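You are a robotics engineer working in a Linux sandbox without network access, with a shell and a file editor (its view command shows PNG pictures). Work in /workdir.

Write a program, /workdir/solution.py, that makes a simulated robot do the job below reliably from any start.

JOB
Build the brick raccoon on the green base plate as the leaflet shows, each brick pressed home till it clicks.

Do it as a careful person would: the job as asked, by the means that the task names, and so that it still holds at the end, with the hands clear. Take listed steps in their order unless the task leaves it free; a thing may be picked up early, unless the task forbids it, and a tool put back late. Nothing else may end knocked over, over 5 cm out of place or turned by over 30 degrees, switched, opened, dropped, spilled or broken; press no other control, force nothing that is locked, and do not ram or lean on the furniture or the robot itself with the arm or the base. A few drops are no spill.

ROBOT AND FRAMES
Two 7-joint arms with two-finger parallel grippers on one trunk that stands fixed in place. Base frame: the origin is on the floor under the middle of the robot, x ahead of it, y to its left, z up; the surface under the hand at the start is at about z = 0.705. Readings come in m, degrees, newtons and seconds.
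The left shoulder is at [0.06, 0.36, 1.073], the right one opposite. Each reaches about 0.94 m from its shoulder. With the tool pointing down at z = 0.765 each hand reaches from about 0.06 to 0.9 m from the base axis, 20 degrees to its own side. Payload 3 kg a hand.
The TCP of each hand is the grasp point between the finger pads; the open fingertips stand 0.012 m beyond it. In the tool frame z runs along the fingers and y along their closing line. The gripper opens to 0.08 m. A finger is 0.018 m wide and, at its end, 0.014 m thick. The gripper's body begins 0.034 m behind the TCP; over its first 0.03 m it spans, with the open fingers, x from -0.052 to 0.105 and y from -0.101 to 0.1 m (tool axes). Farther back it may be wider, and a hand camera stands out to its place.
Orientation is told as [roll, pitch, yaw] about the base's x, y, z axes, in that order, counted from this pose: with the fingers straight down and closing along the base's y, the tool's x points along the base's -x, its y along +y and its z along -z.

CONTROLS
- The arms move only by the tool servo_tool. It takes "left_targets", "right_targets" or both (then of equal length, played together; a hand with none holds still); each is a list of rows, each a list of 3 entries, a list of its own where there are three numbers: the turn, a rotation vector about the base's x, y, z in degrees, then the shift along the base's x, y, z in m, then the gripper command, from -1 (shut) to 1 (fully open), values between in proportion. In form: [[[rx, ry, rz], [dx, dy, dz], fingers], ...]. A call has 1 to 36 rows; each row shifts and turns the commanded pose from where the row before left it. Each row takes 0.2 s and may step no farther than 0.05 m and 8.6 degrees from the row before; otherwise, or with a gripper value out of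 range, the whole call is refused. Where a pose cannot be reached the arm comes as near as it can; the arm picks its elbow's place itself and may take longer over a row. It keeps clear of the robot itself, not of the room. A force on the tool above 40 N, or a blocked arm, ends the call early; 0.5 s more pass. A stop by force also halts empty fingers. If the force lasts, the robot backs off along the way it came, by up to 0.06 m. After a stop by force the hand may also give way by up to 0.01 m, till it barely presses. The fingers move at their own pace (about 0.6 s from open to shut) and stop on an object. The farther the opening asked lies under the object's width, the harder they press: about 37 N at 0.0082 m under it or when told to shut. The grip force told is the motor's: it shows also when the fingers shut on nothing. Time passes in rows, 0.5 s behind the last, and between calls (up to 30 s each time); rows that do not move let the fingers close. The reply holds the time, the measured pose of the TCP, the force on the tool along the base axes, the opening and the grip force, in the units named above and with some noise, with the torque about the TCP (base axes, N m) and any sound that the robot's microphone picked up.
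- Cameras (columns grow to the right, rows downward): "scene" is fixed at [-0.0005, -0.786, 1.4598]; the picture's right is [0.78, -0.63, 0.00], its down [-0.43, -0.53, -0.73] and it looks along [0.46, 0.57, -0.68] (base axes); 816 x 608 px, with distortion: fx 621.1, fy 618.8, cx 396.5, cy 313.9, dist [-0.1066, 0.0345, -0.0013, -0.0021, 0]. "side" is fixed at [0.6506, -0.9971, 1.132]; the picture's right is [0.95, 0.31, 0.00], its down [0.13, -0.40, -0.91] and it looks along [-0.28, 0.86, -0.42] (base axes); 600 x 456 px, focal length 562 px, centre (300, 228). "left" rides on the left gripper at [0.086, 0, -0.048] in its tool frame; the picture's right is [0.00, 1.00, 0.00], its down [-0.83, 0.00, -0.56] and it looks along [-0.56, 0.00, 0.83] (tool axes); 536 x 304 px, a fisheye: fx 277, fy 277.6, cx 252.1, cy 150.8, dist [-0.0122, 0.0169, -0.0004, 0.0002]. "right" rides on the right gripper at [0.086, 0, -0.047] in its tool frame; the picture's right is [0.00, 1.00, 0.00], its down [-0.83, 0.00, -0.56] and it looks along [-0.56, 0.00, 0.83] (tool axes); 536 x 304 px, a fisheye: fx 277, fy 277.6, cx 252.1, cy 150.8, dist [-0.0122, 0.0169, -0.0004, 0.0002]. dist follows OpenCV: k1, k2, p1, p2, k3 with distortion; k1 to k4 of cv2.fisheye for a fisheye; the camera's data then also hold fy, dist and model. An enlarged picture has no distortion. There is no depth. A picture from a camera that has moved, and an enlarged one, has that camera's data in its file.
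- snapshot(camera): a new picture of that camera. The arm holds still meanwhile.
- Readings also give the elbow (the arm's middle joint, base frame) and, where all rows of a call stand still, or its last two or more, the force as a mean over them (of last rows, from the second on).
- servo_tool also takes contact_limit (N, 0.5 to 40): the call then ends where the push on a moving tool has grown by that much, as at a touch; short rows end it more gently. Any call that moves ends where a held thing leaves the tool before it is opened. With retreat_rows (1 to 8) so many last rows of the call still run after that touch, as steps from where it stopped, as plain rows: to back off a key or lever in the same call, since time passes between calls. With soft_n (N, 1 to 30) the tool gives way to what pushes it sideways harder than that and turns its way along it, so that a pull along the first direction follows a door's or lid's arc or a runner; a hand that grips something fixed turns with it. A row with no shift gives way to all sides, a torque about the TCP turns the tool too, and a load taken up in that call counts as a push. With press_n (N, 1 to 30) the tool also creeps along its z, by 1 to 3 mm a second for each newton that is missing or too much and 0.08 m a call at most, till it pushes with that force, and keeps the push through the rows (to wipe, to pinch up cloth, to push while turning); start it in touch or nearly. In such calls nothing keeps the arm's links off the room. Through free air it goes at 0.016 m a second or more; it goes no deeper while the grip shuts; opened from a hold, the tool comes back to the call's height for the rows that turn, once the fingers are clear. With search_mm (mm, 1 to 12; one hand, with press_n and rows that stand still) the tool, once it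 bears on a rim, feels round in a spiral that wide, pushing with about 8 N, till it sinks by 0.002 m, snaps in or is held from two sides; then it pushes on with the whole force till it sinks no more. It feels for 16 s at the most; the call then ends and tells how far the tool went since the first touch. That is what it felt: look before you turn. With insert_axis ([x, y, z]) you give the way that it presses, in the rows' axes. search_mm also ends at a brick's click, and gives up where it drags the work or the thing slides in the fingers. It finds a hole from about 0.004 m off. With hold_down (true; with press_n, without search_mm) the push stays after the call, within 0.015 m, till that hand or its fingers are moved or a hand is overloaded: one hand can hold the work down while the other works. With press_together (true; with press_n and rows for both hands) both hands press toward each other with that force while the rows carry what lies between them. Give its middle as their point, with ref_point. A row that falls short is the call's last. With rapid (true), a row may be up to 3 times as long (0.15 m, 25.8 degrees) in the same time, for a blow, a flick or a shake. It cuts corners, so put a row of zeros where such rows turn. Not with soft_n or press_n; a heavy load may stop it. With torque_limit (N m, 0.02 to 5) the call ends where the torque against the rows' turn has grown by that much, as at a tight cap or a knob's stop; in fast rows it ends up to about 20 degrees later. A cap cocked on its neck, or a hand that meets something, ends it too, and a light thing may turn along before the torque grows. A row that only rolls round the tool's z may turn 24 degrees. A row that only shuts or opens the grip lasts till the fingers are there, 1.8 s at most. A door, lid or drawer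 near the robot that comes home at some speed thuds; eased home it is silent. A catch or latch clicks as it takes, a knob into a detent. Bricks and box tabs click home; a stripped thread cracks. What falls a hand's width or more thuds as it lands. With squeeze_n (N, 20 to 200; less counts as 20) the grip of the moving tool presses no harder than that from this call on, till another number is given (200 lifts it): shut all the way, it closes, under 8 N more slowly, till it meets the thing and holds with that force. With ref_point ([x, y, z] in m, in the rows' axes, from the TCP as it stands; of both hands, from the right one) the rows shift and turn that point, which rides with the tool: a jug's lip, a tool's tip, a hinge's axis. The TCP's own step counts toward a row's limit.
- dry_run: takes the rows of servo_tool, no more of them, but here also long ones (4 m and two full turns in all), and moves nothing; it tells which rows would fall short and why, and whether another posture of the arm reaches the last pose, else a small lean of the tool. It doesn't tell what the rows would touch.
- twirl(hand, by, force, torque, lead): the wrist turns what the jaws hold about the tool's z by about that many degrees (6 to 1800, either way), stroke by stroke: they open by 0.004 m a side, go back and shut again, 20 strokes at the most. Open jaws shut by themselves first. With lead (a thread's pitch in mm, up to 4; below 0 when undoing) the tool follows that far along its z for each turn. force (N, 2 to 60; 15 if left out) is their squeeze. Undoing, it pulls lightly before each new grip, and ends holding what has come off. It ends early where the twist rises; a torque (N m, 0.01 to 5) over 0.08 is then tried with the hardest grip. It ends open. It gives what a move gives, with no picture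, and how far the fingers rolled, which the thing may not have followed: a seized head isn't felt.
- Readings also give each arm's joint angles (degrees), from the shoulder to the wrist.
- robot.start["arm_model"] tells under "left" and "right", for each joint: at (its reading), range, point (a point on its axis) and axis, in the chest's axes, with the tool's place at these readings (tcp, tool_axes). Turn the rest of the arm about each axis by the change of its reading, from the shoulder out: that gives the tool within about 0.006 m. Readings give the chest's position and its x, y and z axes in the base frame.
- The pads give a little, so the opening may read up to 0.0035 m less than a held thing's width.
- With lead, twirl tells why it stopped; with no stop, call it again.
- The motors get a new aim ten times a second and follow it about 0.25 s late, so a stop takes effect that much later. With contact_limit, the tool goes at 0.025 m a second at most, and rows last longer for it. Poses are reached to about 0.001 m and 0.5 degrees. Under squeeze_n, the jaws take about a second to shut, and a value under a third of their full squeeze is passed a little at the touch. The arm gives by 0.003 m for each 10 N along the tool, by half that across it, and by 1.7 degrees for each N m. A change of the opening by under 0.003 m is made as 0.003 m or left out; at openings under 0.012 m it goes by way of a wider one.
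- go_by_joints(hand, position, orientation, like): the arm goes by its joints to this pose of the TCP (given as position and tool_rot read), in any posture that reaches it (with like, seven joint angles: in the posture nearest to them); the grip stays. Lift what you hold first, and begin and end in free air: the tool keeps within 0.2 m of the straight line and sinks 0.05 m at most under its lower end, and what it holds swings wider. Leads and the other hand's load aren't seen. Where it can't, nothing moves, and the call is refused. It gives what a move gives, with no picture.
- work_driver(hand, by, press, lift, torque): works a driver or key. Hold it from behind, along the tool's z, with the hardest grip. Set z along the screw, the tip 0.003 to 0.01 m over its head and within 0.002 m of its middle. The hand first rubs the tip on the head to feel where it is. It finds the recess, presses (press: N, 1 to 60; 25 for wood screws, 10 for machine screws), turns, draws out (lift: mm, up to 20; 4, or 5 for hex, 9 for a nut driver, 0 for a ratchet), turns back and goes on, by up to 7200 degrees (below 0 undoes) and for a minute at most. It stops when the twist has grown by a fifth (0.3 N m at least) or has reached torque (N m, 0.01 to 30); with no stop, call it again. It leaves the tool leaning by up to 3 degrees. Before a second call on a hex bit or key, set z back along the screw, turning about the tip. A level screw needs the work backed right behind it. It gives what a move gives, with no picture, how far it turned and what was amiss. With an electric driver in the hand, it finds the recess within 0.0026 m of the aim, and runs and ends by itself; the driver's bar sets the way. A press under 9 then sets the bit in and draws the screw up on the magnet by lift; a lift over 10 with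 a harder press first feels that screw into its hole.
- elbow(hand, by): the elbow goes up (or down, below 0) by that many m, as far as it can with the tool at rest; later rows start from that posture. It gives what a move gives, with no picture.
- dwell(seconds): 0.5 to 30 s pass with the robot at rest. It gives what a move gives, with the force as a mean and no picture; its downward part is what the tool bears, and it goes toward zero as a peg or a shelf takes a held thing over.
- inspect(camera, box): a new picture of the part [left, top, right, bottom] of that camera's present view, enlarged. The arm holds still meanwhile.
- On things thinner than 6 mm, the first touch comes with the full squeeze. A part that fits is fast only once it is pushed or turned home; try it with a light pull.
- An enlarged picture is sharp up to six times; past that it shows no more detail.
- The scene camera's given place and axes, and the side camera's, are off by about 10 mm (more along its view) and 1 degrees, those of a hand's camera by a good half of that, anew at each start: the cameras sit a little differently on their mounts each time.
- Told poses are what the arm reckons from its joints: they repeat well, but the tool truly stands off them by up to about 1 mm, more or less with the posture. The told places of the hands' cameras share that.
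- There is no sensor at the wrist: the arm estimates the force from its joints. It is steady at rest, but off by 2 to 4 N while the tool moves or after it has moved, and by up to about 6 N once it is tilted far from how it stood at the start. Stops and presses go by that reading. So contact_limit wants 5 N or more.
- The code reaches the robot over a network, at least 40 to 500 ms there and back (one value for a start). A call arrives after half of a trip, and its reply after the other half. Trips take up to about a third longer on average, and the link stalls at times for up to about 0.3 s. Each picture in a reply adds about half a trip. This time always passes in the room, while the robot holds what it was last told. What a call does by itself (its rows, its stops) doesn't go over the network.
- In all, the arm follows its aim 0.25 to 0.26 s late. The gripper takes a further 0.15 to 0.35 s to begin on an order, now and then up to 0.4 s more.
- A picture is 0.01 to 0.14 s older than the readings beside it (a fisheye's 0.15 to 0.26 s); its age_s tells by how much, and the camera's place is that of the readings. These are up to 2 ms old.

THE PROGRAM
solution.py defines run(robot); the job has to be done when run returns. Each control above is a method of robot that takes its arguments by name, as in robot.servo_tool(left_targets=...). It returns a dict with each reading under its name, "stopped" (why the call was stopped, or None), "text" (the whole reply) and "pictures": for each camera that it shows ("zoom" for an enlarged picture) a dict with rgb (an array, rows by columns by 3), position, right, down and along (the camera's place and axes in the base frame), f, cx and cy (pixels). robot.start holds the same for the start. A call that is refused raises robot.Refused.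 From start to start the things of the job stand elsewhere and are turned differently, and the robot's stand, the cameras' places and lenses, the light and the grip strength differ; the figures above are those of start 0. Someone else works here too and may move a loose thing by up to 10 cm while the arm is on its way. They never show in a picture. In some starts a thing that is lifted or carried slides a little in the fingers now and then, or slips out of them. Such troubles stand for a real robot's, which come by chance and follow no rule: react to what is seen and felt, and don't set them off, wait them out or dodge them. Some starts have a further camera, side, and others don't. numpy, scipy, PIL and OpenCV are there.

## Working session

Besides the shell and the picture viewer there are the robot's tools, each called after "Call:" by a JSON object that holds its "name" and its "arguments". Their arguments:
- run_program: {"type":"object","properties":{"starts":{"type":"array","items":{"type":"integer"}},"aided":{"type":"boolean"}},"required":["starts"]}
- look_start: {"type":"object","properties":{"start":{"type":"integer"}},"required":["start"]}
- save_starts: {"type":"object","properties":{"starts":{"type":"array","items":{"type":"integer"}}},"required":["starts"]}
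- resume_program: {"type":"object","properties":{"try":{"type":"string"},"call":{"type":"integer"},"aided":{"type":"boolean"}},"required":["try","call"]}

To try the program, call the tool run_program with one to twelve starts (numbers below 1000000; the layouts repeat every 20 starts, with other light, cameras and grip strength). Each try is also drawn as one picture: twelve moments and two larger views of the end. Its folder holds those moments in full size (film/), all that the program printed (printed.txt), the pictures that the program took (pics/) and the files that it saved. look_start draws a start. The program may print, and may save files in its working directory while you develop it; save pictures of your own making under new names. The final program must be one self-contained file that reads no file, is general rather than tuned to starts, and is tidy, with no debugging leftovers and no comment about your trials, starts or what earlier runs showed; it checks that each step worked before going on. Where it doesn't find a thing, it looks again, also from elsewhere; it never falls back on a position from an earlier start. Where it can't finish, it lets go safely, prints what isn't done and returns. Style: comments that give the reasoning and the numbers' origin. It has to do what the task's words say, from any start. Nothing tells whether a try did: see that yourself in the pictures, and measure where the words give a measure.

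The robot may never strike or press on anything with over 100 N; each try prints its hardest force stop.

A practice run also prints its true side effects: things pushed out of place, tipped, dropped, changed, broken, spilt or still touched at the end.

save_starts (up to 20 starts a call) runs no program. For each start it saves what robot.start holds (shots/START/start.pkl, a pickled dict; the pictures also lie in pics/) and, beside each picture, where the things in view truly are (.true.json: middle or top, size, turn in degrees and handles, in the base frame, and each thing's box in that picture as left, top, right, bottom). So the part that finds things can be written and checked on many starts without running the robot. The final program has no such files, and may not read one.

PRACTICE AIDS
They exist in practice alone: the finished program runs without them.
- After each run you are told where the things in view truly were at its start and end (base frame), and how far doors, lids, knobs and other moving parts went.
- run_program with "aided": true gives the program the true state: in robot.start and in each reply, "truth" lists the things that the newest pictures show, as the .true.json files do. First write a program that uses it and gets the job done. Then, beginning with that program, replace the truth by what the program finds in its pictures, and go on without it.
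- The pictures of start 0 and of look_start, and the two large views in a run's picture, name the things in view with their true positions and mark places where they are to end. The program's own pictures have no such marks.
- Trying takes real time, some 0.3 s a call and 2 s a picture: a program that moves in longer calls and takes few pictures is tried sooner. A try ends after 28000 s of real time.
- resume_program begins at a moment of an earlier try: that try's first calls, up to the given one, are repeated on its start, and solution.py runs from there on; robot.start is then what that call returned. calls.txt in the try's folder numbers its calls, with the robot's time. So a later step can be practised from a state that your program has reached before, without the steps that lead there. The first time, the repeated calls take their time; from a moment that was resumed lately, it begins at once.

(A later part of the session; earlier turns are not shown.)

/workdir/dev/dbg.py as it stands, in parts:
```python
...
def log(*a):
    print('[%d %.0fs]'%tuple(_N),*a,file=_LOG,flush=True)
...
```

```bash
cd /workdir; for s in 0 1 2 3 4 5; do echo "--- $s"; grep "PRESS False\|servo\|LOST\|SEARCH\|FOUND\|pick False\|SHIFT\|None" runs/020_start$s/log.txt | cut -c1-240 | head -12; done; echo; for s in 0 1 2 4 5; do grep -A30 "FILL step 8" runs/020_start$s/log.txt | grep PRESS | head -2 | cut -c1-400; done
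```

```text
--- 0
[82 177s]   pick False w 0.0408
[86 185s] SEARCH done, missing 0
[118 256s]   PRESS False 2x6 (0.3 0.3 5.6|2 1 0) (0.4 0.3 5.7|2 1 0) (0.0 0.4 5.6|1 1 -0) (0.4 -0.3 3.6|0 -1 8) (0.4 -0.3 3.5|2 1 -1)
[150 308s]   PRESS False 2x2 (0.5 -0.3 5.9|-0 1 1) (0.5 -0.1 5.1|1 -0 1) (0.5 -0.1 5.1|1 -0 1) (-0.0 0.7 3.6|-2 2 7) (0.1 0.8 3.6|-0 1 1)
[269 535s]   PRESS False slope (-0.3 -0.9 5.2|1 -0 1) (-0.7 -0.6 5.2|0 -0 -0) (-0.5 -0.4 5.2|0 -0 -0) (-0.2 -0.6 4.9|-3 -2 12) (-0.0 -0.3 4.5|-0 -1 0)
[282 549s] PLAN step 5: grey slope at stud +1 -> ('left', 'grey', 'slope', '(0.4563 0.4086 0.7050 y-0.7)', 'grip', [0.0, 0.0, 14.5], 'open 41', 'cost 2.0', 'SHIFT (0.4851 0.1971 0.7100 y-0.7)') cpu 0.1
[285 560s] PLAN step 5: grey slope at stud +1 -> ('left', 'grey', 'slope', '(0.4572 0.4092 0.7051 y-1.9)', 'grip', [0.0, 0.0, 14.5], 'open 41', 'cost 2.0', 'SHIFT (0.4851 0.1971 0.7100 y-1.9)') cpu 0.1
[336 653s]   PRESS False slope (-0.5 -0.3 5.6|1 1 1) (-0.5 -0.3 5.6|2 1 0) (-0.6 -0.3 5.5|2 1 0) (0.5 0.0 3.4|-2 -3 9) (0.5 -0.0 3.4|-3 -4 14) (0.7 -0.1 3.4|-2 -3 19) (0.7 -0.2 3.3|-3 -4 24) (0.7 -0.2 3.3|-3 -4 32) (0.7 -0.3 3.3|-4 -5 35) (
[349 668s]   PRESS False slope (0.5 -0.0 5.4|-0 1 -0) (0.5 -0.0 5.4|-0 1 0) (0.5 -0.0 5.4|-0 1 0) (0.0 -0.3 3.5|1 -2 6) (0.0 -0.3 3.5|0 -1 12) (0.1 -0.4 3.5|-1 -4 19) (-0.0 -0.5 3.5|0 -1 25) (-0.0 -0.4 3.5|-3 -3 30) (-0.0 -0.4 3.5|-4 -6 34)
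[361 682s]   PRESS False slope (-0.2 -0.5 5.7|2 0 1) (0.1 -0.2 5.6|2 0 0) (0.1 -0.1 3.3|-2 -1 9) (0.0 -0.1 3.2|-0 -1 14) (0.0 -0.2 3.2|-3 -4 23) (0.0 -0.2 3.2|-4 -5 28) (0.0 -0.2 3.2|-2 -3 30) (0.0 -0.3 3.2|-2 -3 32) (0.0 -0.3 3.2|-4 -6 37)
[389 730s]   PRESS False 2x6 (0.1 0.5 5.8|-1 -1 0) (0.1 0.5 5.9|-0 -2 0) (-0.3 -0.2 4.9|-1 -1 -0) (-0.2 -0.5 4.4|-4 2 13) (-0.2 -0.8 4.4|-1 -0 2)
[435 816s]   PRESS False 2x2 (-0.5 0.1 5.5|1 -0 1) (-0.5 0.1 5.6|1 -0 1) (-0.5 0.1 5.6|1 -0 1) (0.8 0.5 3.7|-2 -1 9) (1.3 1.1 3.6|-0 1 2)
--- 1
[36 66s]   notice [('black', '2x3', 0.85, 0.29), ('white', '2x6', 0.84, 1.22), ('white', '2x2', 0.81, 1.24), (None, '2x3', 0.76, 0.71), ('grey', '2x2', 0.71, 0.73), ('grey', '2x2', 0.62, 0.79)] patches 3 missing 15 cpu 12.2
[43 109s]   pick False w 0.0406
[47 116s] SEARCH done, missing 0
[104 213s]   PRESS False 2x2 (0.2 -0.3 5.7|-1 -1 -0) (0.2 -0.3 5.8|-1 -0 -1) (-0.2 0.5 5.0|-1 -0 -1) (-0.8 0.9 4.3|-1 -1 6) (-0.9 1.0 4.3|-1 -0 -1)
[111 220s]   PRESS False 2x2 (-0.5 -0.4 5.8|-1 0 -1) (-0.5 -0.4 5.8|-1 -0 -1) (0.8 0.6 5.7|-1 -0 -1) (0.5 0.7 4.1|-2 1 7) (0.4 0.8 4.1|-1 -0 2)
[291 499s] PLAN step 5: grey slope at stud +1 -> ('right', 'grey', 'slope', '(0.6249 -0.1015 0.7046 y-8.6)', 'grip', [-0.0, -5.0, 14.5], 'open 41', 'cost 3.7', 'SHIFT (0.5513 -0.0459 0.7046 y-8.6)') cpu 0.1
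[294 509s] PLAN step 5: grey slope at stud +1 -> ('right', 'grey', 'slope', '(0.6254 -0.1020 0.7044 y-8.9)', 'grip', [-0.0, -5.0, 14.5], 'open 41', 'cost 3.7', 'SHIFT (0.5513 -0.0459 0.7046 y-8.9)') cpu 0.1
[363 619s]   PRESS False 2x6 (-0.3 0.0 6.0|0 -1 -1) (-0.6 -0.1 4.2|0 -1 6) (-0.7 -0.1 4.2|0 -1 -1)
--- 2
[109 213s]   PRESS False 2x6 (0.4 -0.3 5.7|2 0 2) (0.0 0.2 5.7|2 1 1) (-0.6 -0.4 3.6|-1 -0 9) (-0.6 -0.4 3.6|1 1 1)
[257 440s]   PRESS False slope (-0.2 0.6 6.0|-0 2 2) (0.2 0.5 4.7|-0 1 2) (-0.8 -0.2 5.8|-0 1 2) (-0.3 0.0 3.7|-2 1 9) (-0.4 0.0 3.7|-1 2 1)
[320 540s]   PRESS False 2x6 (0.3 0.1 5.6|3 1 -1) (0.1 0.3 3.7|0 1 7) (0.1 0.4 3.7|2 -0 -0)
[407 683s]   PRESS False 2x6 (-0.0 0.2 5.4|0 -0 -1) (-0.4 0.4 4.2|-0 -0 6) (-0.5 0.6 4.2|0 -0 -1)
[424 702s]   PRESS False 2x6 (0.2 0.1 5.2|2 1 -4) (0.1 0.4 2.1|1 2 2) (-0.1 0.8 1.9|0 2 6) (-0.0 0.8 1.6|-0 3 10) (0.0 0.7 1.2|-2 4 14) (0.0 0.7 1.1|-1 3 17) (-0.1 0.7 0.9|-2 4 21) (-0.2 0.8 0.7|-4 5 25) (-0.3 0.7 0.6|-2 4 28) (-0.3 0.7 0.6
[426 702s]   track {} None cpu 0.8
[429 706s]   track {} None cpu 0.8
[431 712s]   track {'wide': True} None cpu 5.5
[433 720s]   track {'wide': True} None cpu 5.9
[435 729s]   track {'wide': True} None cpu 4.8
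--- 3
[95 196s]   servo right 2 {} pos [0.6428, -0.0551, 0.7307] F [-1.4, -0.2, 0.7] w 0.0307 stops so far: 1, the hardest at 40 N | stopped in row 1 (right hand): the force on the tool passed its limit at 40 N (the readings are from after the st
[115 227s]   servo right 2 {} pos [0.7059, -0.0032, 0.7497] F [-5.2, -1.0, 23.2] w 0.0307 heard: click | stops so far: 1, the hardest at 40 N
[137 267s]   servo right 2 {} pos [0.6448, -0.0526, 0.7497] F [-2.7, -2.4, 14.7] w 0.0307 heard: click | stops so far: 1, the hardest at 40 N
[156 303s]   servo left 2 {} pos [0.7068, -0.0022, 0.7695] F [0.8, 3.0, 10.9] w 0.0307 heard: click | stops so far: 1, the hardest at 40 N
[180 350s]   servo left 2 {} pos [0.7315, 0.0169, 0.7691] F [-0.9, 2.5, 17.3] w 0.0307 heard: click | stops so far: 1, the hardest at 40 N
[203 388s]   servo right 2 {} pos [0.6815, -0.023, 0.7696] F [-4.4, -2.0, 21.1] w 0.0307 heard: click | stops so far: 1, the hardest at 40 N
[224 427s]   PRESS False 2x2 (0.6 0.2 6.0|3 2 0) (0.5 0.1 6.0|3 1 0) (0.5 0.1 6.0|3 1 -0) (-0.9 0.4 4.3|1 1 8) (-1.0 0.3 4.3|2 0 -0)
[230 434s]   servo left 2 {} pos [0.6444, -0.0532, 0.7687] F [-1.5, 2.2, 11.3] w 0.031 heard: click | stops so far: 1, the hardest at 40 N
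[249 468s]   PRESS False 2x2 (-0.7 0.5 5.3|-1 -1 -0) (-0.6 0.3 5.2|-1 -1 -0) (-0.6 0.3 5.2|-1 -1 -1) (-0.0 -0.8 4.1|-2 -0 7) (1.0 -1.8 4.0|-1 1 1)
[261 481s]   servo right 2 {} pos [0.707, -0.0031, 0.7886] F [-3.6, -1.1, 23.4] w 0.0307 heard: click | stops so far: 1, the hardest at 40 N
[280 517s]   PRESS False slope (-0.2 0.3 5.7|1 1 -0) (-0.3 0.3 5.8|0 1 1) (-0.2 0.3 5.8|0 1 0) (0.2 0.4 4.5|1 0 8) (-0.1 0.2 4.0|1 0 -1)
[285 522s]   PRESS False slope (0.2 -0.1 5.6|1 1 -1) (0.4 0.3 3.9|-2 1 6) (0.4 0.3 3.9|0 0 -0)
--- 4
[43 116s]   pick False w 0.0406
[47 126s] SEARCH done, missing 0
[270 504s]   servo left 3 {} pos [0.6697, 0.0156, 0.7917] F [-0.6, 0.2, 8.9] w 0.0307 heard: pop
[365 672s]   PRESS False 2x2 (0.5 0.4 7.0|1 1 7) (-0.3 0.4 5.1|0 2 6) (-0.3 0.3 5.1|1 1 6) (0.2 0.2 3.6|-1 4 12) (0.1 0.1 3.6|1 2 5)
[421 764s]   PRESS False 2x6 (0.3 -0.1 5.7|-0 -1 1) (-0.2 -0.1 4.5|-2 -0 10) (-0.2 -0.1 4.5|0 -2 1)
[456 812s] PLAN step 9: black slope at stud +1 -> ('left', 'black', 'slope', '(0.5362 0.1021 0.7050 y142.1)', 'grip', [0.0, 10.0, 14.5], 'open 41', 'cost 3.8', 'SHIFT (0.5780 0.0731 0.7051 y-172.9)') cpu 0.1
[458 816s] PLAN step 9: black slope at stud +1 -> ('left', 'black', 'slope', '(0.5361 0.1017 0.7048 y142.2)', 'grip', [0.0, 5.0, 14.5], 'open 41', 'cost 3.2', 'SHIFT (0.5780 0.0731 0.7051 y-172.8)') cpu 0.1
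--- 5
[128 276s]   PRESS False 2x2 (-0.6 -0.0 5.8|-0 -0 2) (-0.6 -0.0 5.8|-1 -0 2) (-0.6 -0.0 5.8|-1 -0 2) (0.0 0.0 4.5|-1 -1 12) (0.2 -0.0 4.5|1 0 2)
[135 285s]   PRESS False 2x2 (0.8 -0.2 6.2|1 0 1) (0.8 -0.2 5.0|1 0 2) (0.8 -0.2 5.0|0 0 2) (-0.6 0.6 4.1|-1 -1 12) (-0.9 0.6 4.2|2 -0 3)
[142 294s]   PRESS False 2x2 (-0.9 0.1 5.9|2 0 1) (-0.4 -0.2 5.9|2 0 1) (0.5 0.5 5.7|2 1 1) (-0.5 0.1 4.3|1 2 10) (-0.6 0.0 4.3|2 1 0)
[166 335s]   PRESS False 2x2 (-0.5 -0.0 6.1|-0 0 3) (-0.4 0.0 5.9|-0 1 3) (-0.2 -0.7 6.0|-1 1 2) (-0.1 -0.6 4.3|-2 -1 11) (0.0 -0.6 4.3|-1 1 3)
[192 378s]   PRESS False 2x2 (-0.1 -0.5 5.8|1 0 2) (-0.1 -0.5 5.8|1 -0 2) (0.3 0.4 5.8|0 -1 2) (-0.5 0.7 4.1|-2 -0 11) (-0.6 0.6 4.1|0 -0 3)
[277 539s]   PRESS False slope (0.1 0.4 5.7|-2 0 -1) (0.2 0.4 4.9|-2 -0 -0) (0.1 0.4 4.9|-2 -0 -0) (-0.2 0.6 4.0|-2 1 8) (-0.1 0.4 4.0|-1 -0 2)
[343 666s]   PRESS False 2x6 (0.3 -0.6 5.8|-0 -1 0) (0.3 -0.6 5.8|-0 -1 0) (-0.1 -0.0 5.6|0 -1 1) (-0.4 -0.2 3.6|-1 -2 8) (-0.4 -0.3 3.6|-1 -2 2)
[388 759s]   PRESS False 2x2 (0.3 -0.1 5.9|1 -1 -0) (0.3 -0.0 4.0|-1 1 7) (0.3 -0.0 4.0|-1 -0 1)
[393 766s]   PRESS False 2x2 (0.1 -0.2 6.1|-1 0 0) (0.3 0.4 4.1|-0 1 9) (0.2 0.4 4.1|-1 0 2)
[398 773s]   PRESS False 2x2 (0.0 0.0 5.7|-1 -1 0) (0.3 0.7 4.0|-1 0 8) (0.3 0.8 4.0|1 -1 1)
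[411 789s] PLAN step 7: black 2x2 at stud +1 -> ('right', 'black', '2x2', '(0.5019 -0.1665 0.7047 y50.3)', 'grip', [0.0, 0.0, 27.8], 'open 41', 'cost 6.6', 'SHIFT (0.5543 -0.1418 0.7049 y95.3)') cpu 0.1
[414 801s] PLAN step 7: black 2x2 at stud +1 -> ('right', 'black', '2x2', '(0.5020 -0.1668 0.7048 y50.3)', 'grip', [0.0, 0.0, 27.8], 'open 41', 'cost 6.5', 'SHIFT (0.5543 -0.1418 0.7049 y95.3)') cpu 0.1

[478 896s]   PRESS False 2x6 (0.2 -0.2 5.9|-1 -0 -1) (-0.2 -0.7 3.8|-3 2 8) (-0.3 -0.7 3.8|-1 0 0)
[497 918s]   PRESS True 2x6 (-0.1 -0.8 5.4|-1 0 -2) (-0.2 -0.7 5.4|-1 -0 -2) (0.7 -0.1 5.8|-0 -1 -2) (0.2 -0.3 2.0|-2 -0 3) (0.1 -0.5 1.8|-3 1 6) (-0.2 -0.7 1.5|-3 1 12) (-0.2 -0.7 1.4|-4 2 16) (-0.2 -0.7 1.3|-4 2 20) (-0.2 -0.7 1.1|-5 3 24) (-0.2 -0.9 1.1|-7 4 28) (-0.2 -0.9 1.0|-5 2 29) (-0.2 -0.9 1.0|-5 3 30) (-0.2 -0.9 0.9|-6 3 32) (-0.4 -0.8 -1.6|-4 4 31) (-0.3 -0.8 -1.7|-6 3 33) (-0.3 -0.8 -
[456 769s]   PRESS True 2x6 (-0.0 -0.2 5.6|-3 -1 -0) (-0.2 -0.5 3.4|-2 -2 4) (-0.1 -0.9 3.2|-3 -2 8) (-0.1 -0.8 3.2|-4 -1 11) (-0.1 -0.9 3.1|-6 -2 16) (-0.1 -0.9 3.0|-5 -2 19) (-0.1 -0.9 2.9|-7 -3 22) (0.1 -0.7 2.8|-8 -4 26) (0.1 -0.7 2.7|-8 -4 29) (0.1 -0.7 2.6|-8 -4 30) (0.1 -0.7 2.6|-9 -3 32) (-0.2 -0.9 0.0|-4 -2 31) (0.1 -0.9 0.0|-1 -1 2)
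[474 797s]   PRESS True slope (0.3 -0.0 5.1|-2 1 -1) (0.2 -0.4 2.9|-5 -1 5) (0.2 -0.7 2.7|-5 -1 9) (0.2 -0.4 2.4|-4 -1 11) (0.0 -0.6 -0.2|-4 -2 10) (0.0 -0.6 -0.2|-2 -1 -1)
[407 683s]   PRESS False 2x6 (-0.0 0.2 5.4|0 -0 -1) (-0.4 0.4 4.2|-0 -0 6) (-0.5 0.6 4.2|0 -0 -1)
[424 702s]   PRESS False 2x6 (0.2 0.1 5.2|2 1 -4) (0.1 0.4 2.1|1 2 2) (-0.1 0.8 1.9|0 2 6) (-0.0 0.8 1.6|-0 3 10) (0.0 0.7 1.2|-2 4 14) (0.0 0.7 1.1|-1 3 17) (-0.1 0.7 0.9|-2 4 21) (-0.2 0.8 0.7|-4 5 25) (-0.3 0.7 0.6|-2 4 28) (-0.3 0.7 0.6|-3 4 29) (-0.1 0.8 -1.1|-2 4 29) (-0.1 0.9 -1.1|-3 5 31) (-0.1 0.9 -1.2|-3 5 33) (0.0 0.9 -1.4|-1 3 33) (-0.1 0.8 -1.5|2 -0 -1)
[421 764s]   PRESS False 2x6 (0.3 -0.1 5.7|-0 -1 1) (-0.2 -0.1 4.5|-2 -0 10) (-0.2 -0.1 4.5|0 -2 1)
[435 780s]   PRESS True 2x6 (-0.2 0.4 5.3|-0 -0 -1) (-0.3 0.3 5.2|-0 -0 -1) (0.7 -0.0 6.2|-1 0 -0) (0.7 0.1 3.3|-1 0 6) (0.6 0.2 3.2|-2 1 10) (0.5 0.3 3.1|-2 2 13) (0.5 0.4 2.9|-3 3 17) (0.7 0.5 2.8|-3 2 20) (0.8 0.6 2.3|-3 3 23) (0.9 0.6 2.2|-4 4 26) (1.1 0.8 1.9|-6 5 29) (1.0 0.6 1.9|0 -1 0)
[451 879s]   PRESS False 2x6 (-0.4 -0.4 3.7|-1 0 9) (-0.4 -0.4 3.7|-0 0 2)
[468 901s]   PRESS True 2x6 (0.4 0.3 4.7|-0 -0 -1) (0.2 0.3 5.2|-1 -1 -1) (0.1 -0.2 1.7|-2 -0 2) (0.2 -0.3 1.7|-3 1 7) (0.1 -0.3 1.6|-4 1 11) (0.0 -0.4 1.4|-3 2 16) (0.0 -0.4 1.4|-5 2 21) (0.0 -0.4 1.3|-6 2 25) (0.0 -0.4 1.2|-5 1 28) (-0.2 -0.2 1.0|-5 1 30) (-0.2 -0.2 0.9|-6 2 33) (-0.2 -0.2 0.8|-7 2 35) (-0.3 -0.2 0.8|-6 2 35) (0.2 -0.7 -1.6|-0 0 2) (-0.6 -0.9 -1.6|-0 0 0)
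```

View /workdir/runs/020_start0/film.png

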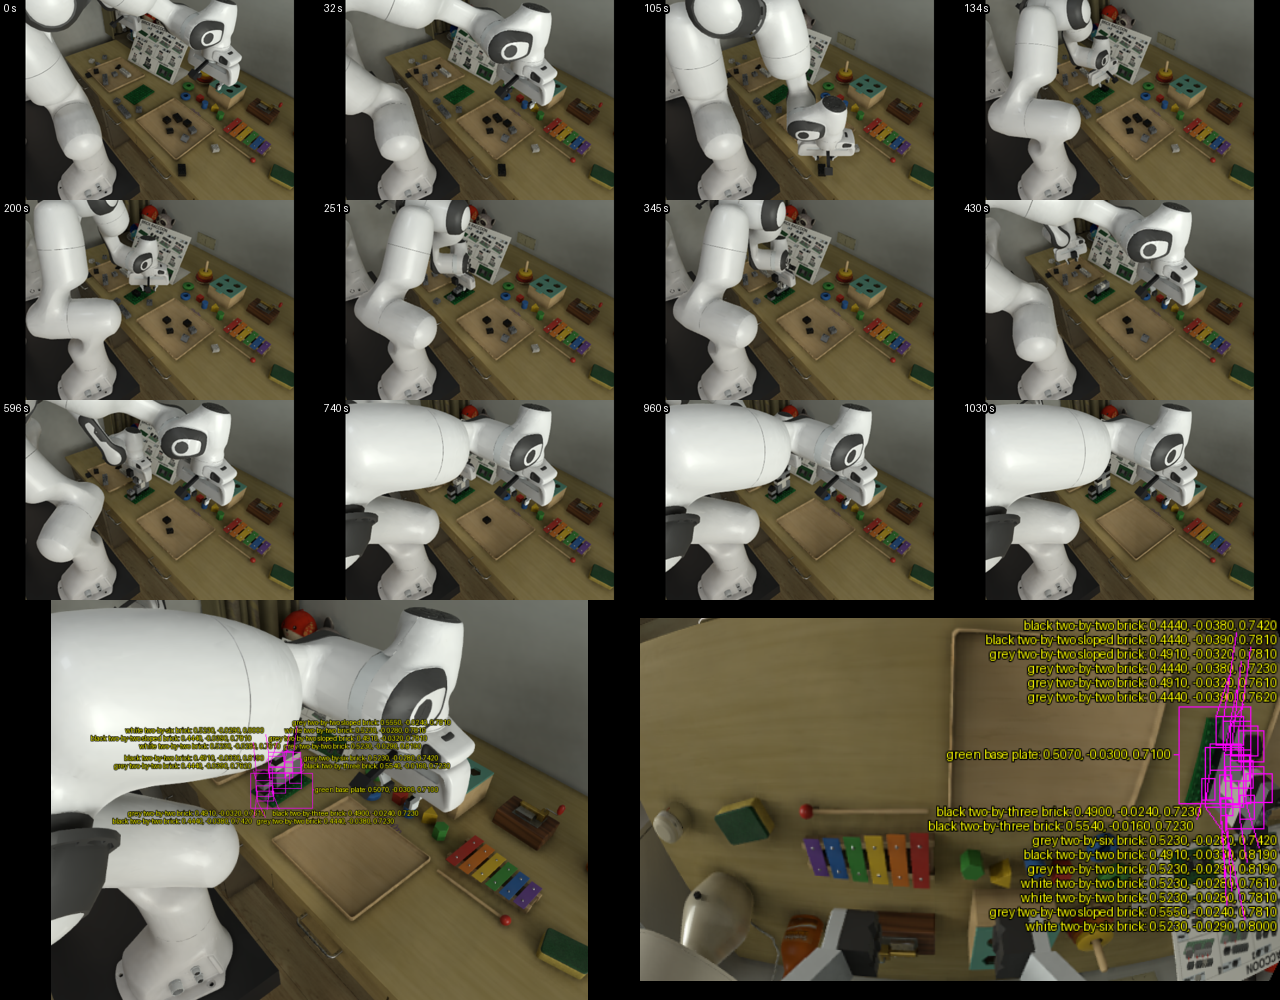

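```bash
cd /workdir && show(){ awk -F'[][ ]' -v a=$2 -v b=$3 '$2>=a && $2<=b' runs/$1/log.txt runs/$1/verbose.txt | sort -s -t'[' -k2,2n | cut -c1-${4:-210}; }; show 020_start4 258 290; echo; show 020_start4 428 440 200 | grep -v PRESS
```

```text
[258 479s] left 24 {} tool [482.3 226.6 813.3] aim-tool [0. 0. 0.] [ 0.  0. -0.] F [ 1.5 -1.5  1.6] w 0.0419 True
[259 479s]   notice [('grey', 'slope', 0.82, 0.85)] patches 2 missing 0 cpu 6.7
[259 479s] PLAN step 5: grey slope at stud -3 -> ('left', 'grey', 'slope', '(0.4823 0.2283 0.7052 y23.6)', 'grip', [0.0, 0.0, 19.5], 'open 41', 'cost 0.0', 'slot') cpu 0.0
[260 488s] left 5 {} tool [482.  228.5 749.8] aim-tool [ 0.19 -0.12  0.27] [ 0.1   0.26 -0.07] F [-0.1 -1.5  1.2] w 0.0419 True
[261 490s] left 2 {'contact_limit': 9} tool [482.3 228.6 724.3] aim-tool [-0.   -0.18  0.27] [ 0.1   0.26 -0.07] F [ 1.3 -0.7  0.3] w 0.0419 True
[262 492s]   pick True w 0.0307
[262 492s] left 2 {} tool [482.3 228.1 724.3] aim-tool [-0.    0.21  0.18] [-0.17  0.06 -0.05] F [ 0.9 -1.   0.8] w 0.0307 True
[263 495s] left 13 {} tool [669.4  16.5 818.6] aim-tool [ 0.24  0.33 -0.01] [ 0.07  0.13 -0.09] F [ 0.3 -0.5  1. ] w 0.0307 True
[264 495s]   held q 0.68 [ 0.15  0.46 -0.78] mm rot [-0.    0.7   0.04] cpu 0.1
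[264 495s]   track {} ('q 0.80', '(0.6702 -0.0316 0.7055 y-90.3)', 'tilt', [0.04, 0.04], 'last 0.00') cpu 0.6
[265 498s] left 3 {'contact_limit': 8} tool [669.5  17.8 795.2] aim-tool [ 0.38 -0.24  0.03] [ 0.03 -0.04  0.15] F [ 1.4 -0.6  1.4] w 0.0307 True
[266 498s]   held q 0.72 [-0.06  0.11 -0.01] mm rot [-0.    0.17  0.02] cpu 0.1
[266 498s]   track {} ('q 0.80', '(0.6702 -0.0316 0.7054 y-90.3)', 'tilt', [0.06, -0.0], 'last 0.00') cpu 0.5
[267 500s] left 2 {} tool [670.5  16.1 794.3] aim-tool [-0.36  0.04 -0.43] [-0.01 -0.06  0.16] F [ 1.8 -1.   1.9] w 0.0307 True
[268 502s] left 2 {} tool [670.6  16.2 794.3] aim-tool [-0.42 -0.02 -0.43] [-0.01 -0.06 -0.16] F [ 1.4 -1.   2.1] w 0.0307 True
[269 503s] left 2 {} tool [670.5  16.1 794.3] aim-tool [-0.36  0.04 -0.43] [-0.01 -0.06 -0.16] F [ 1.3 -1.   2.1] w 0.0307 True
[270 504s]   servo left 3 {} pos [0.6697, 0.0156, 0.7917] F [-0.6, 0.2, 8.9] w 0.0307 heard: pop
[270 504s] left 3 {'pushing': True} tool [669.7  15.6 791.7] aim-tool [-0.13  0.78 -3.56] [ 0.08  0.   -0.25] F [-0.6  0.2  8.9] w 0.0307 True
[271 505s] left 2 {'pushing': True} tool [669.9  15.6 789.7] aim-tool [-0.26  0.74 -3.76] [ 0.08  0.   -0.25] F [-1.2 -0.2  9.9] w 0.0307 True
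[272 506s] left 2 {'pushing': True} tool [669.9  15.5 788.8] aim-tool [-0.29  0.86 -5.06] [ 0.08 -0.1  -0.25] F [-1.7  0.4 11.3] w 0.0307 True
[273 507s] left 2 {'pushing': True} tool [670.   15.4 788.8] aim-tool [-0.62  1.09 -7.26] [-0.02 -0.1  -0.25] F [-2.9  1.2 14.7] w 0.0307 True
[274 508s] left 2 {'pushing': True} tool [670.2  15.3 788.8] aim-tool [-1.2   1.4  -9.46] [-0.02 -0.1  -0.25] F [-1.3  0.6 19. ] w 0.0307 True
[275 510s]   PRESS True slope (-0.1 0.6 6.2|2 -1 2) (-0.0 0.7 6.2|1 -1 2) (-0.1 0.6 6.2|1 -1 2) (-0.6 -0.2 3.5|-1 0 9) (-0.6 -0.0 1.6|-1 -0 10) (-0.7 -0.0 0.6|-2 0 11) (-0.8 0.1 0.6|-3 1 15) (-0.9 0.3 0.6|-1 1 
[275 510s] left 2 {'pushing': True} tool [670.2  15.2 788.8] aim-tool [0.  0.1 0. ] [ 0.  0. -0.] F [ 0.9 -0.5  2.5] w 0.0307 True
[276 511s] left 2 {} tool [670.2  15.1 788.8] aim-tool [0.   0.13 0.  ] [-0. -0. -0.] F [ 0.6 -0.6  2.1] w 0.0387 True
[277 512s] left 3 {} tool [669.3  14.9 818.9] aim-tool [ 0.59  0.21 -0.06] [-0.  0. -0.] F [ 0.5 -1.5 -1.3] w 0.0387 True
[278 512s]   track {} ('q 0.79', '(0.6704 -0.0332 0.7055 y-90.2)', 'tilt', [0.07, 0.08], 'last 0.60') cpu 0.6
[278 512s] == FILL step 5: grey slope at stud +1
[278 512s] PLAN step 5: grey slope at stud +1 -> ('right', 'grey', 'slope', '(0.6395 -0.5104 0.7051 y-27.6)', 'grip', [0.0, 0.0, 19.5], 'open 41', 'cost 0.6', 'slot') cpu 0.0
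[279 518s] left 19 {} tool [ 419.4  499.6 1049.8] aim-tool [0.39 0.26 0.13] [-0.06  0.07  0.06] F [ 1.3 -0.8 -0.7] w 0.0387 True
[280 524s] right 24 {} tool [ 639.5 -509.4  813.9] aim-tool [-0.   -0.65  0.43] [-0.01 -0.29 -0.02] F [ 2.2 -1.7 -0.6] w 0.0419 True
[281 524s]   notice [('grey', 'slope', 0.76, 0.78)] patches 0 missing 0 cpu 0.9
[281 524s] PLAN step 5: grey slope at stud +1 -> ('right', 'grey', 'slope', '(0.6389 -0.5109 0.7052 y-28.6)', 'grip', [0.0, 0.0, 19.5], 'open 41', 'cost 0.6', 'slot') cpu 0.0
[282 526s] right 5 {} tool [ 638.8 -509.7  750.2] aim-tool [ 0.04 -0.77 -0.  ] [-0.09 -0.03 -0.13] F [ 1.8 -0.1 -0.7] w 0.0419 True
[283 528s] right 2 {'contact_limit': 9} tool [ 638.6 -510.3  724.5] aim-tool [ 0.17 -0.38  0.13] [-0.09 -0.03 -0.13] F [ 1.4 -1.6 -1. ] w 0.0419 True
[284 530s]   pick True w 0.0307
[284 530s] right 2 {} tool [ 638.6 -510.6  724.3] aim-tool [ 0.11 -0.05  0.21] [ 0.15  0.09 -0.08] F [ 2.6 -1.7 -0.8] w 0.0307 True
[285 534s] right 17 {} tool [671.3 -47.7 818.2] aim-tool [0. 0. 0.] [-0. -0. -0.] F [ 3.5 -3.3  1.4] w 0.0307 True
[286 534s]   held q 0.92 [ 0.49  0.31 -0.28] mm rot [ 0.03  0.79 -0.01] cpu 0.2
[286 534s]   track {} ('q 0.83', '(0.6698 -0.0331 0.7051 y-90.4)', 'tilt', [-0.11, -0.1], 'last 0.00') cpu 0.5
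[287 538s] right 3 {'contact_limit': 8} tool [669.3 -50.2 795.8] aim-tool [ 0.36  0.33 -0.3 ] [-0.02 -0.18 -0.04] F [ 1.  -2.2 -0.8] w 0.0307 True
[288 538s]   held q 0.91 [-0.46 -0.22 -0.27] mm rot [ 0.03  0.26 -0.03] cpu 0.2
[288 538s]   track {} ('q 0.84', '(0.6697 -0.0328 0.7052 y-90.3)', 'tilt', [-0.13, -0.13], 'last 0.00') cpu 0.5
[289 540s] right 2 {} tool [669.8 -48.6 794. ] aim-tool [-0.15  0.14 -0.08] [ 0.05 -0.18 -0.04] F [ 2.5 -0.5 -0.9] w 0.0307 True
[290 541s] right 3 {'pushing': True} tool [669.4 -48.6 791.4] aim-tool [-0.12  0.07 -3.03] [ 0.08 -0.18 -0.06] F [ 1.1 -1.2  5.8] w 0.0307 True

[428 772s] left 2 {'pushing': True} tool [667.5 -16.2 851.2] aim-tool [-0.4  -0.47 -5.44] [-0.28  0.3   0.11] F [-2.5  0.7  9.9] w 0.0307 True
[429 773s] left 2 {'pushing': True} tool [667.6 -16.3 851.1] aim-tool [-0.78 -0.2  -7.54] [-0.28  0.5   0.12] F [-1.6  1.6 13.1] w 0.0307 True
[430 774s] left 2 {'pushing': True} tool [667.7 -16.3 850.9] aim-tool [-1.16 -0.02 -9.54] [-0.28  0.5   0.12] F [-3.2  2.6 16.8] w 0.0307 True
[431 775s] left 2 {'pushing': True} tool [667.8 -16.1 850.8] aim-tool [ -1.53  -0.06 -11.64] [-0.08  0.5   0.11] F [-3.3  2.  19.6] w 0.0307 True
[432 776s] left 2 {'pushing': True} tool [667.9 -16.  850.3] aim-tool [ -1.91   0.02 -13.34] [0.12 0.6  0.11] F [-2.9  3.  22.7] w 0.0307 True
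[433 778s] left 2 {'pushing': True} tool [667.9 -15.9 850.2] aim-tool [ -2.14   0.06 -15.44] [0.12 0.7  0.11] F [-4.5  4.2 26.3] w 0.0307 True
[434 779s] left 2 {'pushing': True} tool [668.1 -15.7 849.9] aim-tool [ -2.62   0.03 -17.34] [0.22 0.7  0.01] F [-5.8  5.4 29.4] w 0.0307 True
[435 780s] left 2 {'pushing': True} tool [667.9 -15.8 849.9] aim-tool [0.2 0.1 0. ] [0. 0. 0.] F [ 0.2 -0.8  0.4] w 0.0307 True
[436 781s] left 2 {} tool [667.9 -15.8 849.9] aim-tool [0.13 0.07 0.  ] [0. 0. 0.] F [ 0.1 -0.6  0.7] w 0.0387 True
[437 782s] left 3 {} tool [668.4 -15.2 879.9] aim-tool [-0.24 -0.35  0.  ] [0. 0. 0.] F [ 0.2 -0.2 -0.4] w 0.0387 True
[438 782s]   track {} ('q 0.70', '(0.6682 -0.0306 0.7081 y-90.2)', 'tilt', [0.49, 0.02], 'last 0.89') cpu 0.9
[438 782s] == FILL step 9: black slope at stud -3
[438 782s] PLAN step 9: black slope at stud -3 -> ('left', 'black', 'slope', '(0.6480 0.3198 0.7099 y-93.9)', 'grip', [0.0, 0.0, 19.5], 'open 41', 'cost 0.0', 'slot') cpu 0.0
[439 787s] left 14 {} tool [647.8 319.3 818.9] aim-tool [0.11 0.29 0.31] [-0.16  0.07 -0.27] F [ 0.5 -0.5 -0.2] w 0.0419 True
[440 787s]   notice [('black', 'slope', 0.84, 0.35)] patches 0 missing 0 cpu 1.0
[440 787s] PLAN step 9: black slope at stud -3 -> ('left', 'black', 'slope', '(0.6479 0.3196 0.7096 y-93.8)', 'grip', [0.0, 0.0, 19.5], 'open 41', 'cost 0.0', 'slot') cpu 0.0
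```

```bash
cd /workdir && cat > dev/show.sh <<'E'
#!/bin/bash
cd /workdir; awk -F'[][ ]' -v a=$2 -v b=$3 '$2>=a && $2<=b' runs/$1/log.txt runs/$1/verbose.txt | sort -s -t'[' -k2,2n | sed -e 's/  */ /g' -e 's/ cpu [0-9.]*//' -e "s/{'pushing': True}/P/" -e 's/ w 0.03.. True//' | cut -c1-${4:-200}
E
chmod +x dev/show.sh; dev/show.sh 020_start3 84 97 260; dev/show.sh 020_start4 38 48; grep "PRESS\|FILL" runs/020_start3/log.txt | tail -8 | cut -c1-330
```

```text
[84 184s] right 3 {'contact_limit': 8} tool [641.5 -55.6 738.7] aim-tool [-0.05 -0.16 -0.49] [0.16 0.05 0.05] F [-1.1 0.3 0.8]
[85 184s] held q 0.86 [ 0.22 -0.11 0.25] mm rot [ 0.01 0.07 -0.01]
[85 184s] track {} ('q 0.77', '(0.6914 -0.0147 0.7053 y-140.5)', 'tilt', [-0.03, 0.01], 'last 0.00')
[86 186s] right 2 {} tool [641.4 -55.9 736.7] aim-tool [ 0.04 0.1 -0.05] [0.16 0.01 0.07] F [-1.4 1. 0.5]
[87 188s] right 3 P tool [641.7 -55.5 733.9] aim-tool [-0.57 -0.42 -2.77] [-0.18 0.06 0.1 ] F [-0.9 2. 6.1]
[88 189s] right 2 P tool [641.7 -55.5 733.5] aim-tool [-0.44 -0.35 -4.57] [-0.1 0.12 0.1 ] F [-2.5 1. 9.5]
[89 190s] right 2 P tool [642.1 -55.4 731.1] aim-tool [-1.22 -0.65 -4.37] [-0.12 -0.02 0.1 ] F [-3.3 0.5 9.9]
[90 191s] right 2 P tool [642.4 -55.2 731.1] aim-tool [-1.48 -0.83 -6.57] [-0.12 -0.02 0.1 ] F [-3. 0.8 15.3]
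[91 192s] right 2 P tool [642.6 -55.1 731.1] aim-tool [-2.15 -1.17 -8.77] [-0.05 -0.1 0.1 ] F [-3.6 0.4 17. ]
[92 193s] right 2 P tool [642.6 -55.1 731.2] aim-tool [ -2.61 -1.42 -11.07] [-0.1 0.12 0.1 ] F [-4. 1.3 20.5]
[93 194s] right 2 P tool [642.7 -55. 731.1] aim-tool [ -3.2 -1.77 -13.17] [-0.09 0.26 0.1 ] F [-1.5 0.8 22.3]
[94 196s] right 2 P tool [642.8 -54.9 730.7] aim-tool [ -3.75 -2.11 -14.97] [-0.15 0.34 0.1 ] F [-4.9 0.2 27.8]
[95 196s] servo right 2 {} pos [0.6428, -0.0551, 0.7307] F [-1.4, -0.2, 0.7] w 0.0307 stops so far: 1, the hardest at 40 N | stopped in row 1 (right hand): the force on the tool passed its limit at 40 N (the readings are from after the stop); the commanded pos
[95 196s] PRESS True 2x2 (0.0 -0.1 5.6|-1 1 0) (-0.4 0.0 2.8|-1 2 6) (-0.4 0.0 2.4|-2 1 10) (-0.7 -0.1 -0.0|-3 0 10) (-1.1 -0.2 -0.1|-3 1 15) (-1.3 -0.2 -0.1|-4 0 17) (-1.3 -0.2 0.0|-4 1 20) (-1.4 -0.2 -0.1|-2 1 22) (-1.6 -0.2 -0.5|-5 0 28) (-1.4 -0.4 -0.5|-1 
[95 196s] right 2 P tool [642.8 -55.1 730.7] aim-tool [0. 0. 0.] [0. 0. 0.] F [-1.4 -0.2 0.7] w 0.0307 False
[96 198s] right 2 {} tool [642.7 -55.1 730.7] aim-tool [0.06 0. 0. ] [0.01 0.09 0. ] F [-1.3 0.2 0.3]
[97 199s] right 3 {} tool [643. -55.2 760.6] aim-tool [-0.15 0.06 0.06] [0.01 0.06 0. ] F [-0.7 -0.5 0.4]
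[38 104s] notice [('black', '2x3', 0.9, 0.31), ('black', '2x2', 0.83, 0.34), ('grey', '2x2', 0.77, 0.86)] patches 1 missing 0
[38 104s] PLAN step 2: black 2x3 at stud -3 -> ('right', 'black', '2x3', '(0.6898 -0.2527 0.7096 y88.9)', 'grip', [0.0, 0.0, 19.5], 'open 41', 'cost 0.0', 'slot')
[39 109s] right 5 {} tool [ 689.6 -253. 755. ] aim-tool [ 0.16 0.17 -0.24] [ 0.13 -0. -0.18] F [ 1.6 -3.5 -0.9] w 0.0411 True
[40 111s] right 2 {'contact_limit': 9} tool [ 689.9 -252.7 729.8] aim-tool [-0.03 -0.03 -0.43] [ 0.13 -0. 0.14] F [ 1.8 -1. -0.9] w 0.0411 True
[41 113s] right 2 {} tool [ 689.8 -252.8 729.8] aim-tool [ 0.04 0.05 -0.28] [ 0.08 -0. 0.09] F [ 1.7 -0.9 -1.2] w 0.0 True
[42 114s] right 2 {} tool [ 689.8 -252.8 729.8] aim-tool [ 0.03 0.03 -0.18] [ 0.05 -0. 0.06] F [ 1.7 -0.8 -1.1] w 0.0406 True
[43 116s] pick False w 0.0406
[43 116s] PLAN step 2: black 2x3 at stud -3 -> ('right', 'black', '2x3', '(0.6898 -0.2527 0.7096 y88.9)', 'grip', [0.0, 0.0, 19.5], 'open 41', 'cost 0.0', 'slot')
[43 116s] right 3 {} tool [ 689.8 -252.6 769.7] aim-tool [ 0.02 -0.11 -0.05] [ 0.04 -0. 0.04] F [ 1.1 -2.1 -2. ] w 0.0406 True
[44 118s] right 6 {} tool [ 689.6 -252.7 818.9] aim-tool [ 0.16 -0.05 0.15] [-0.13 -0. -0.18] F [ 2.7 -1.5 -0.5] w 0.0406 True
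[45 118s] notice [('black', '2x3', 0.91, 0.29), ('black', '2x2', 0.84, 0.35), ('grey', '2x2', 0.77, 0.8)] patches 1 missing 0
[46 126s] right 18 {} tool [ 709.7 -252.7 1009.7] aim-tool [ 0.1 -0.04 0.25] [ 0.06 0.19 -0.02] F [ 2.2 -2.6 0.3] w 0.0801 True
[47 126s] notice [('black', '2x3', 0.89, 0.28), ('black', 'slope', 0.89, 0.35), ('black', '2x2', 0.84, 0.3), ('grey', '2x2', 0.83, 0.69), ('grey', '2x2', 0.8, 0.79), ('grey', '2x6', 0.8, 0.69), ('blac
[47 126s] SEARCH done, missing 0
[47 126s] PLAN step 2: black 2x3 at stud -3 -> ('right', 'black', '2x3', '(0.5624 -0.3563 0.7100 y124.9)', 'grip', [0.0, 0.0, 19.5], 'open 41', 'cost 0.0', 'slot')
[48 139s] right 23 {} tool [ 560.6 -355.2 819.4] aim-tool [0. 0. 0.] [-0. -0. -0.] F [ 2.3 -1.6 -0.5] w 0.0411 True
[333 591s] == FILL step 5: black slope at stud +4
[350 625s]   PRESS True slope (-0.0 0.2 5.7|2 0 -2) (-0.2 0.0 2.8|0 1 2) (-0.5 -0.6 2.3|-1 1 7) (-0.6 -0.9 0.6|2 1 8) (-0.9 -0.6 -0.2|0 2 10) (-0.8 -0.5 -0.3|1 2 13) (-0.9 -0.5 -0.3|1 0 -1)
[353 628s] == FILL step 6: white 2x6 at stud -1
[365 653s]   PRESS False 2x6 (0.1 -0.3 6.0|2 0 -1) (0.1 0.3 3.7|-1 2 7) (0.2 0.5 3.6|1 1 0)
[377 667s]   PRESS True 2x6 (0.3 0.0 5.6|-0 1 -3) (0.1 -0.0 1.2|1 1 2) (0.2 0.1 1.1|-0 2 6) (0.2 0.2 1.0|-2 2 10) (0.2 0.2 0.8|-1 2 12) (0.3 0.3 0.7|-2 3 16) (0.5 0.3 0.6|-2 2 19) (0.5 0.3 -2.0|-0 1 18) (0.5 0.4 -2.2|-4 1 22) (0.5 0.6 -2.2|-1 -1 1)
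[380 670s] == FILL step 7: grey 2x2 at stud -1
[396 701s]   PRESS True 2x2 (0.3 0.4 5.0|1 1 -1) (0.3 0.4 5.0|2 0 -2) (0.2 -0.5 6.3|1 -0 -2) (0.0 -0.1 3.1|0 1 4) (0.1 0.2 2.8|-1 2 7) (-0.0 0.1 0.0|2 -0 7) (0.1 0.2 0.0|2 -0 -1)
[399 703s] == FILL step 7: black 2x2 at stud -3
```

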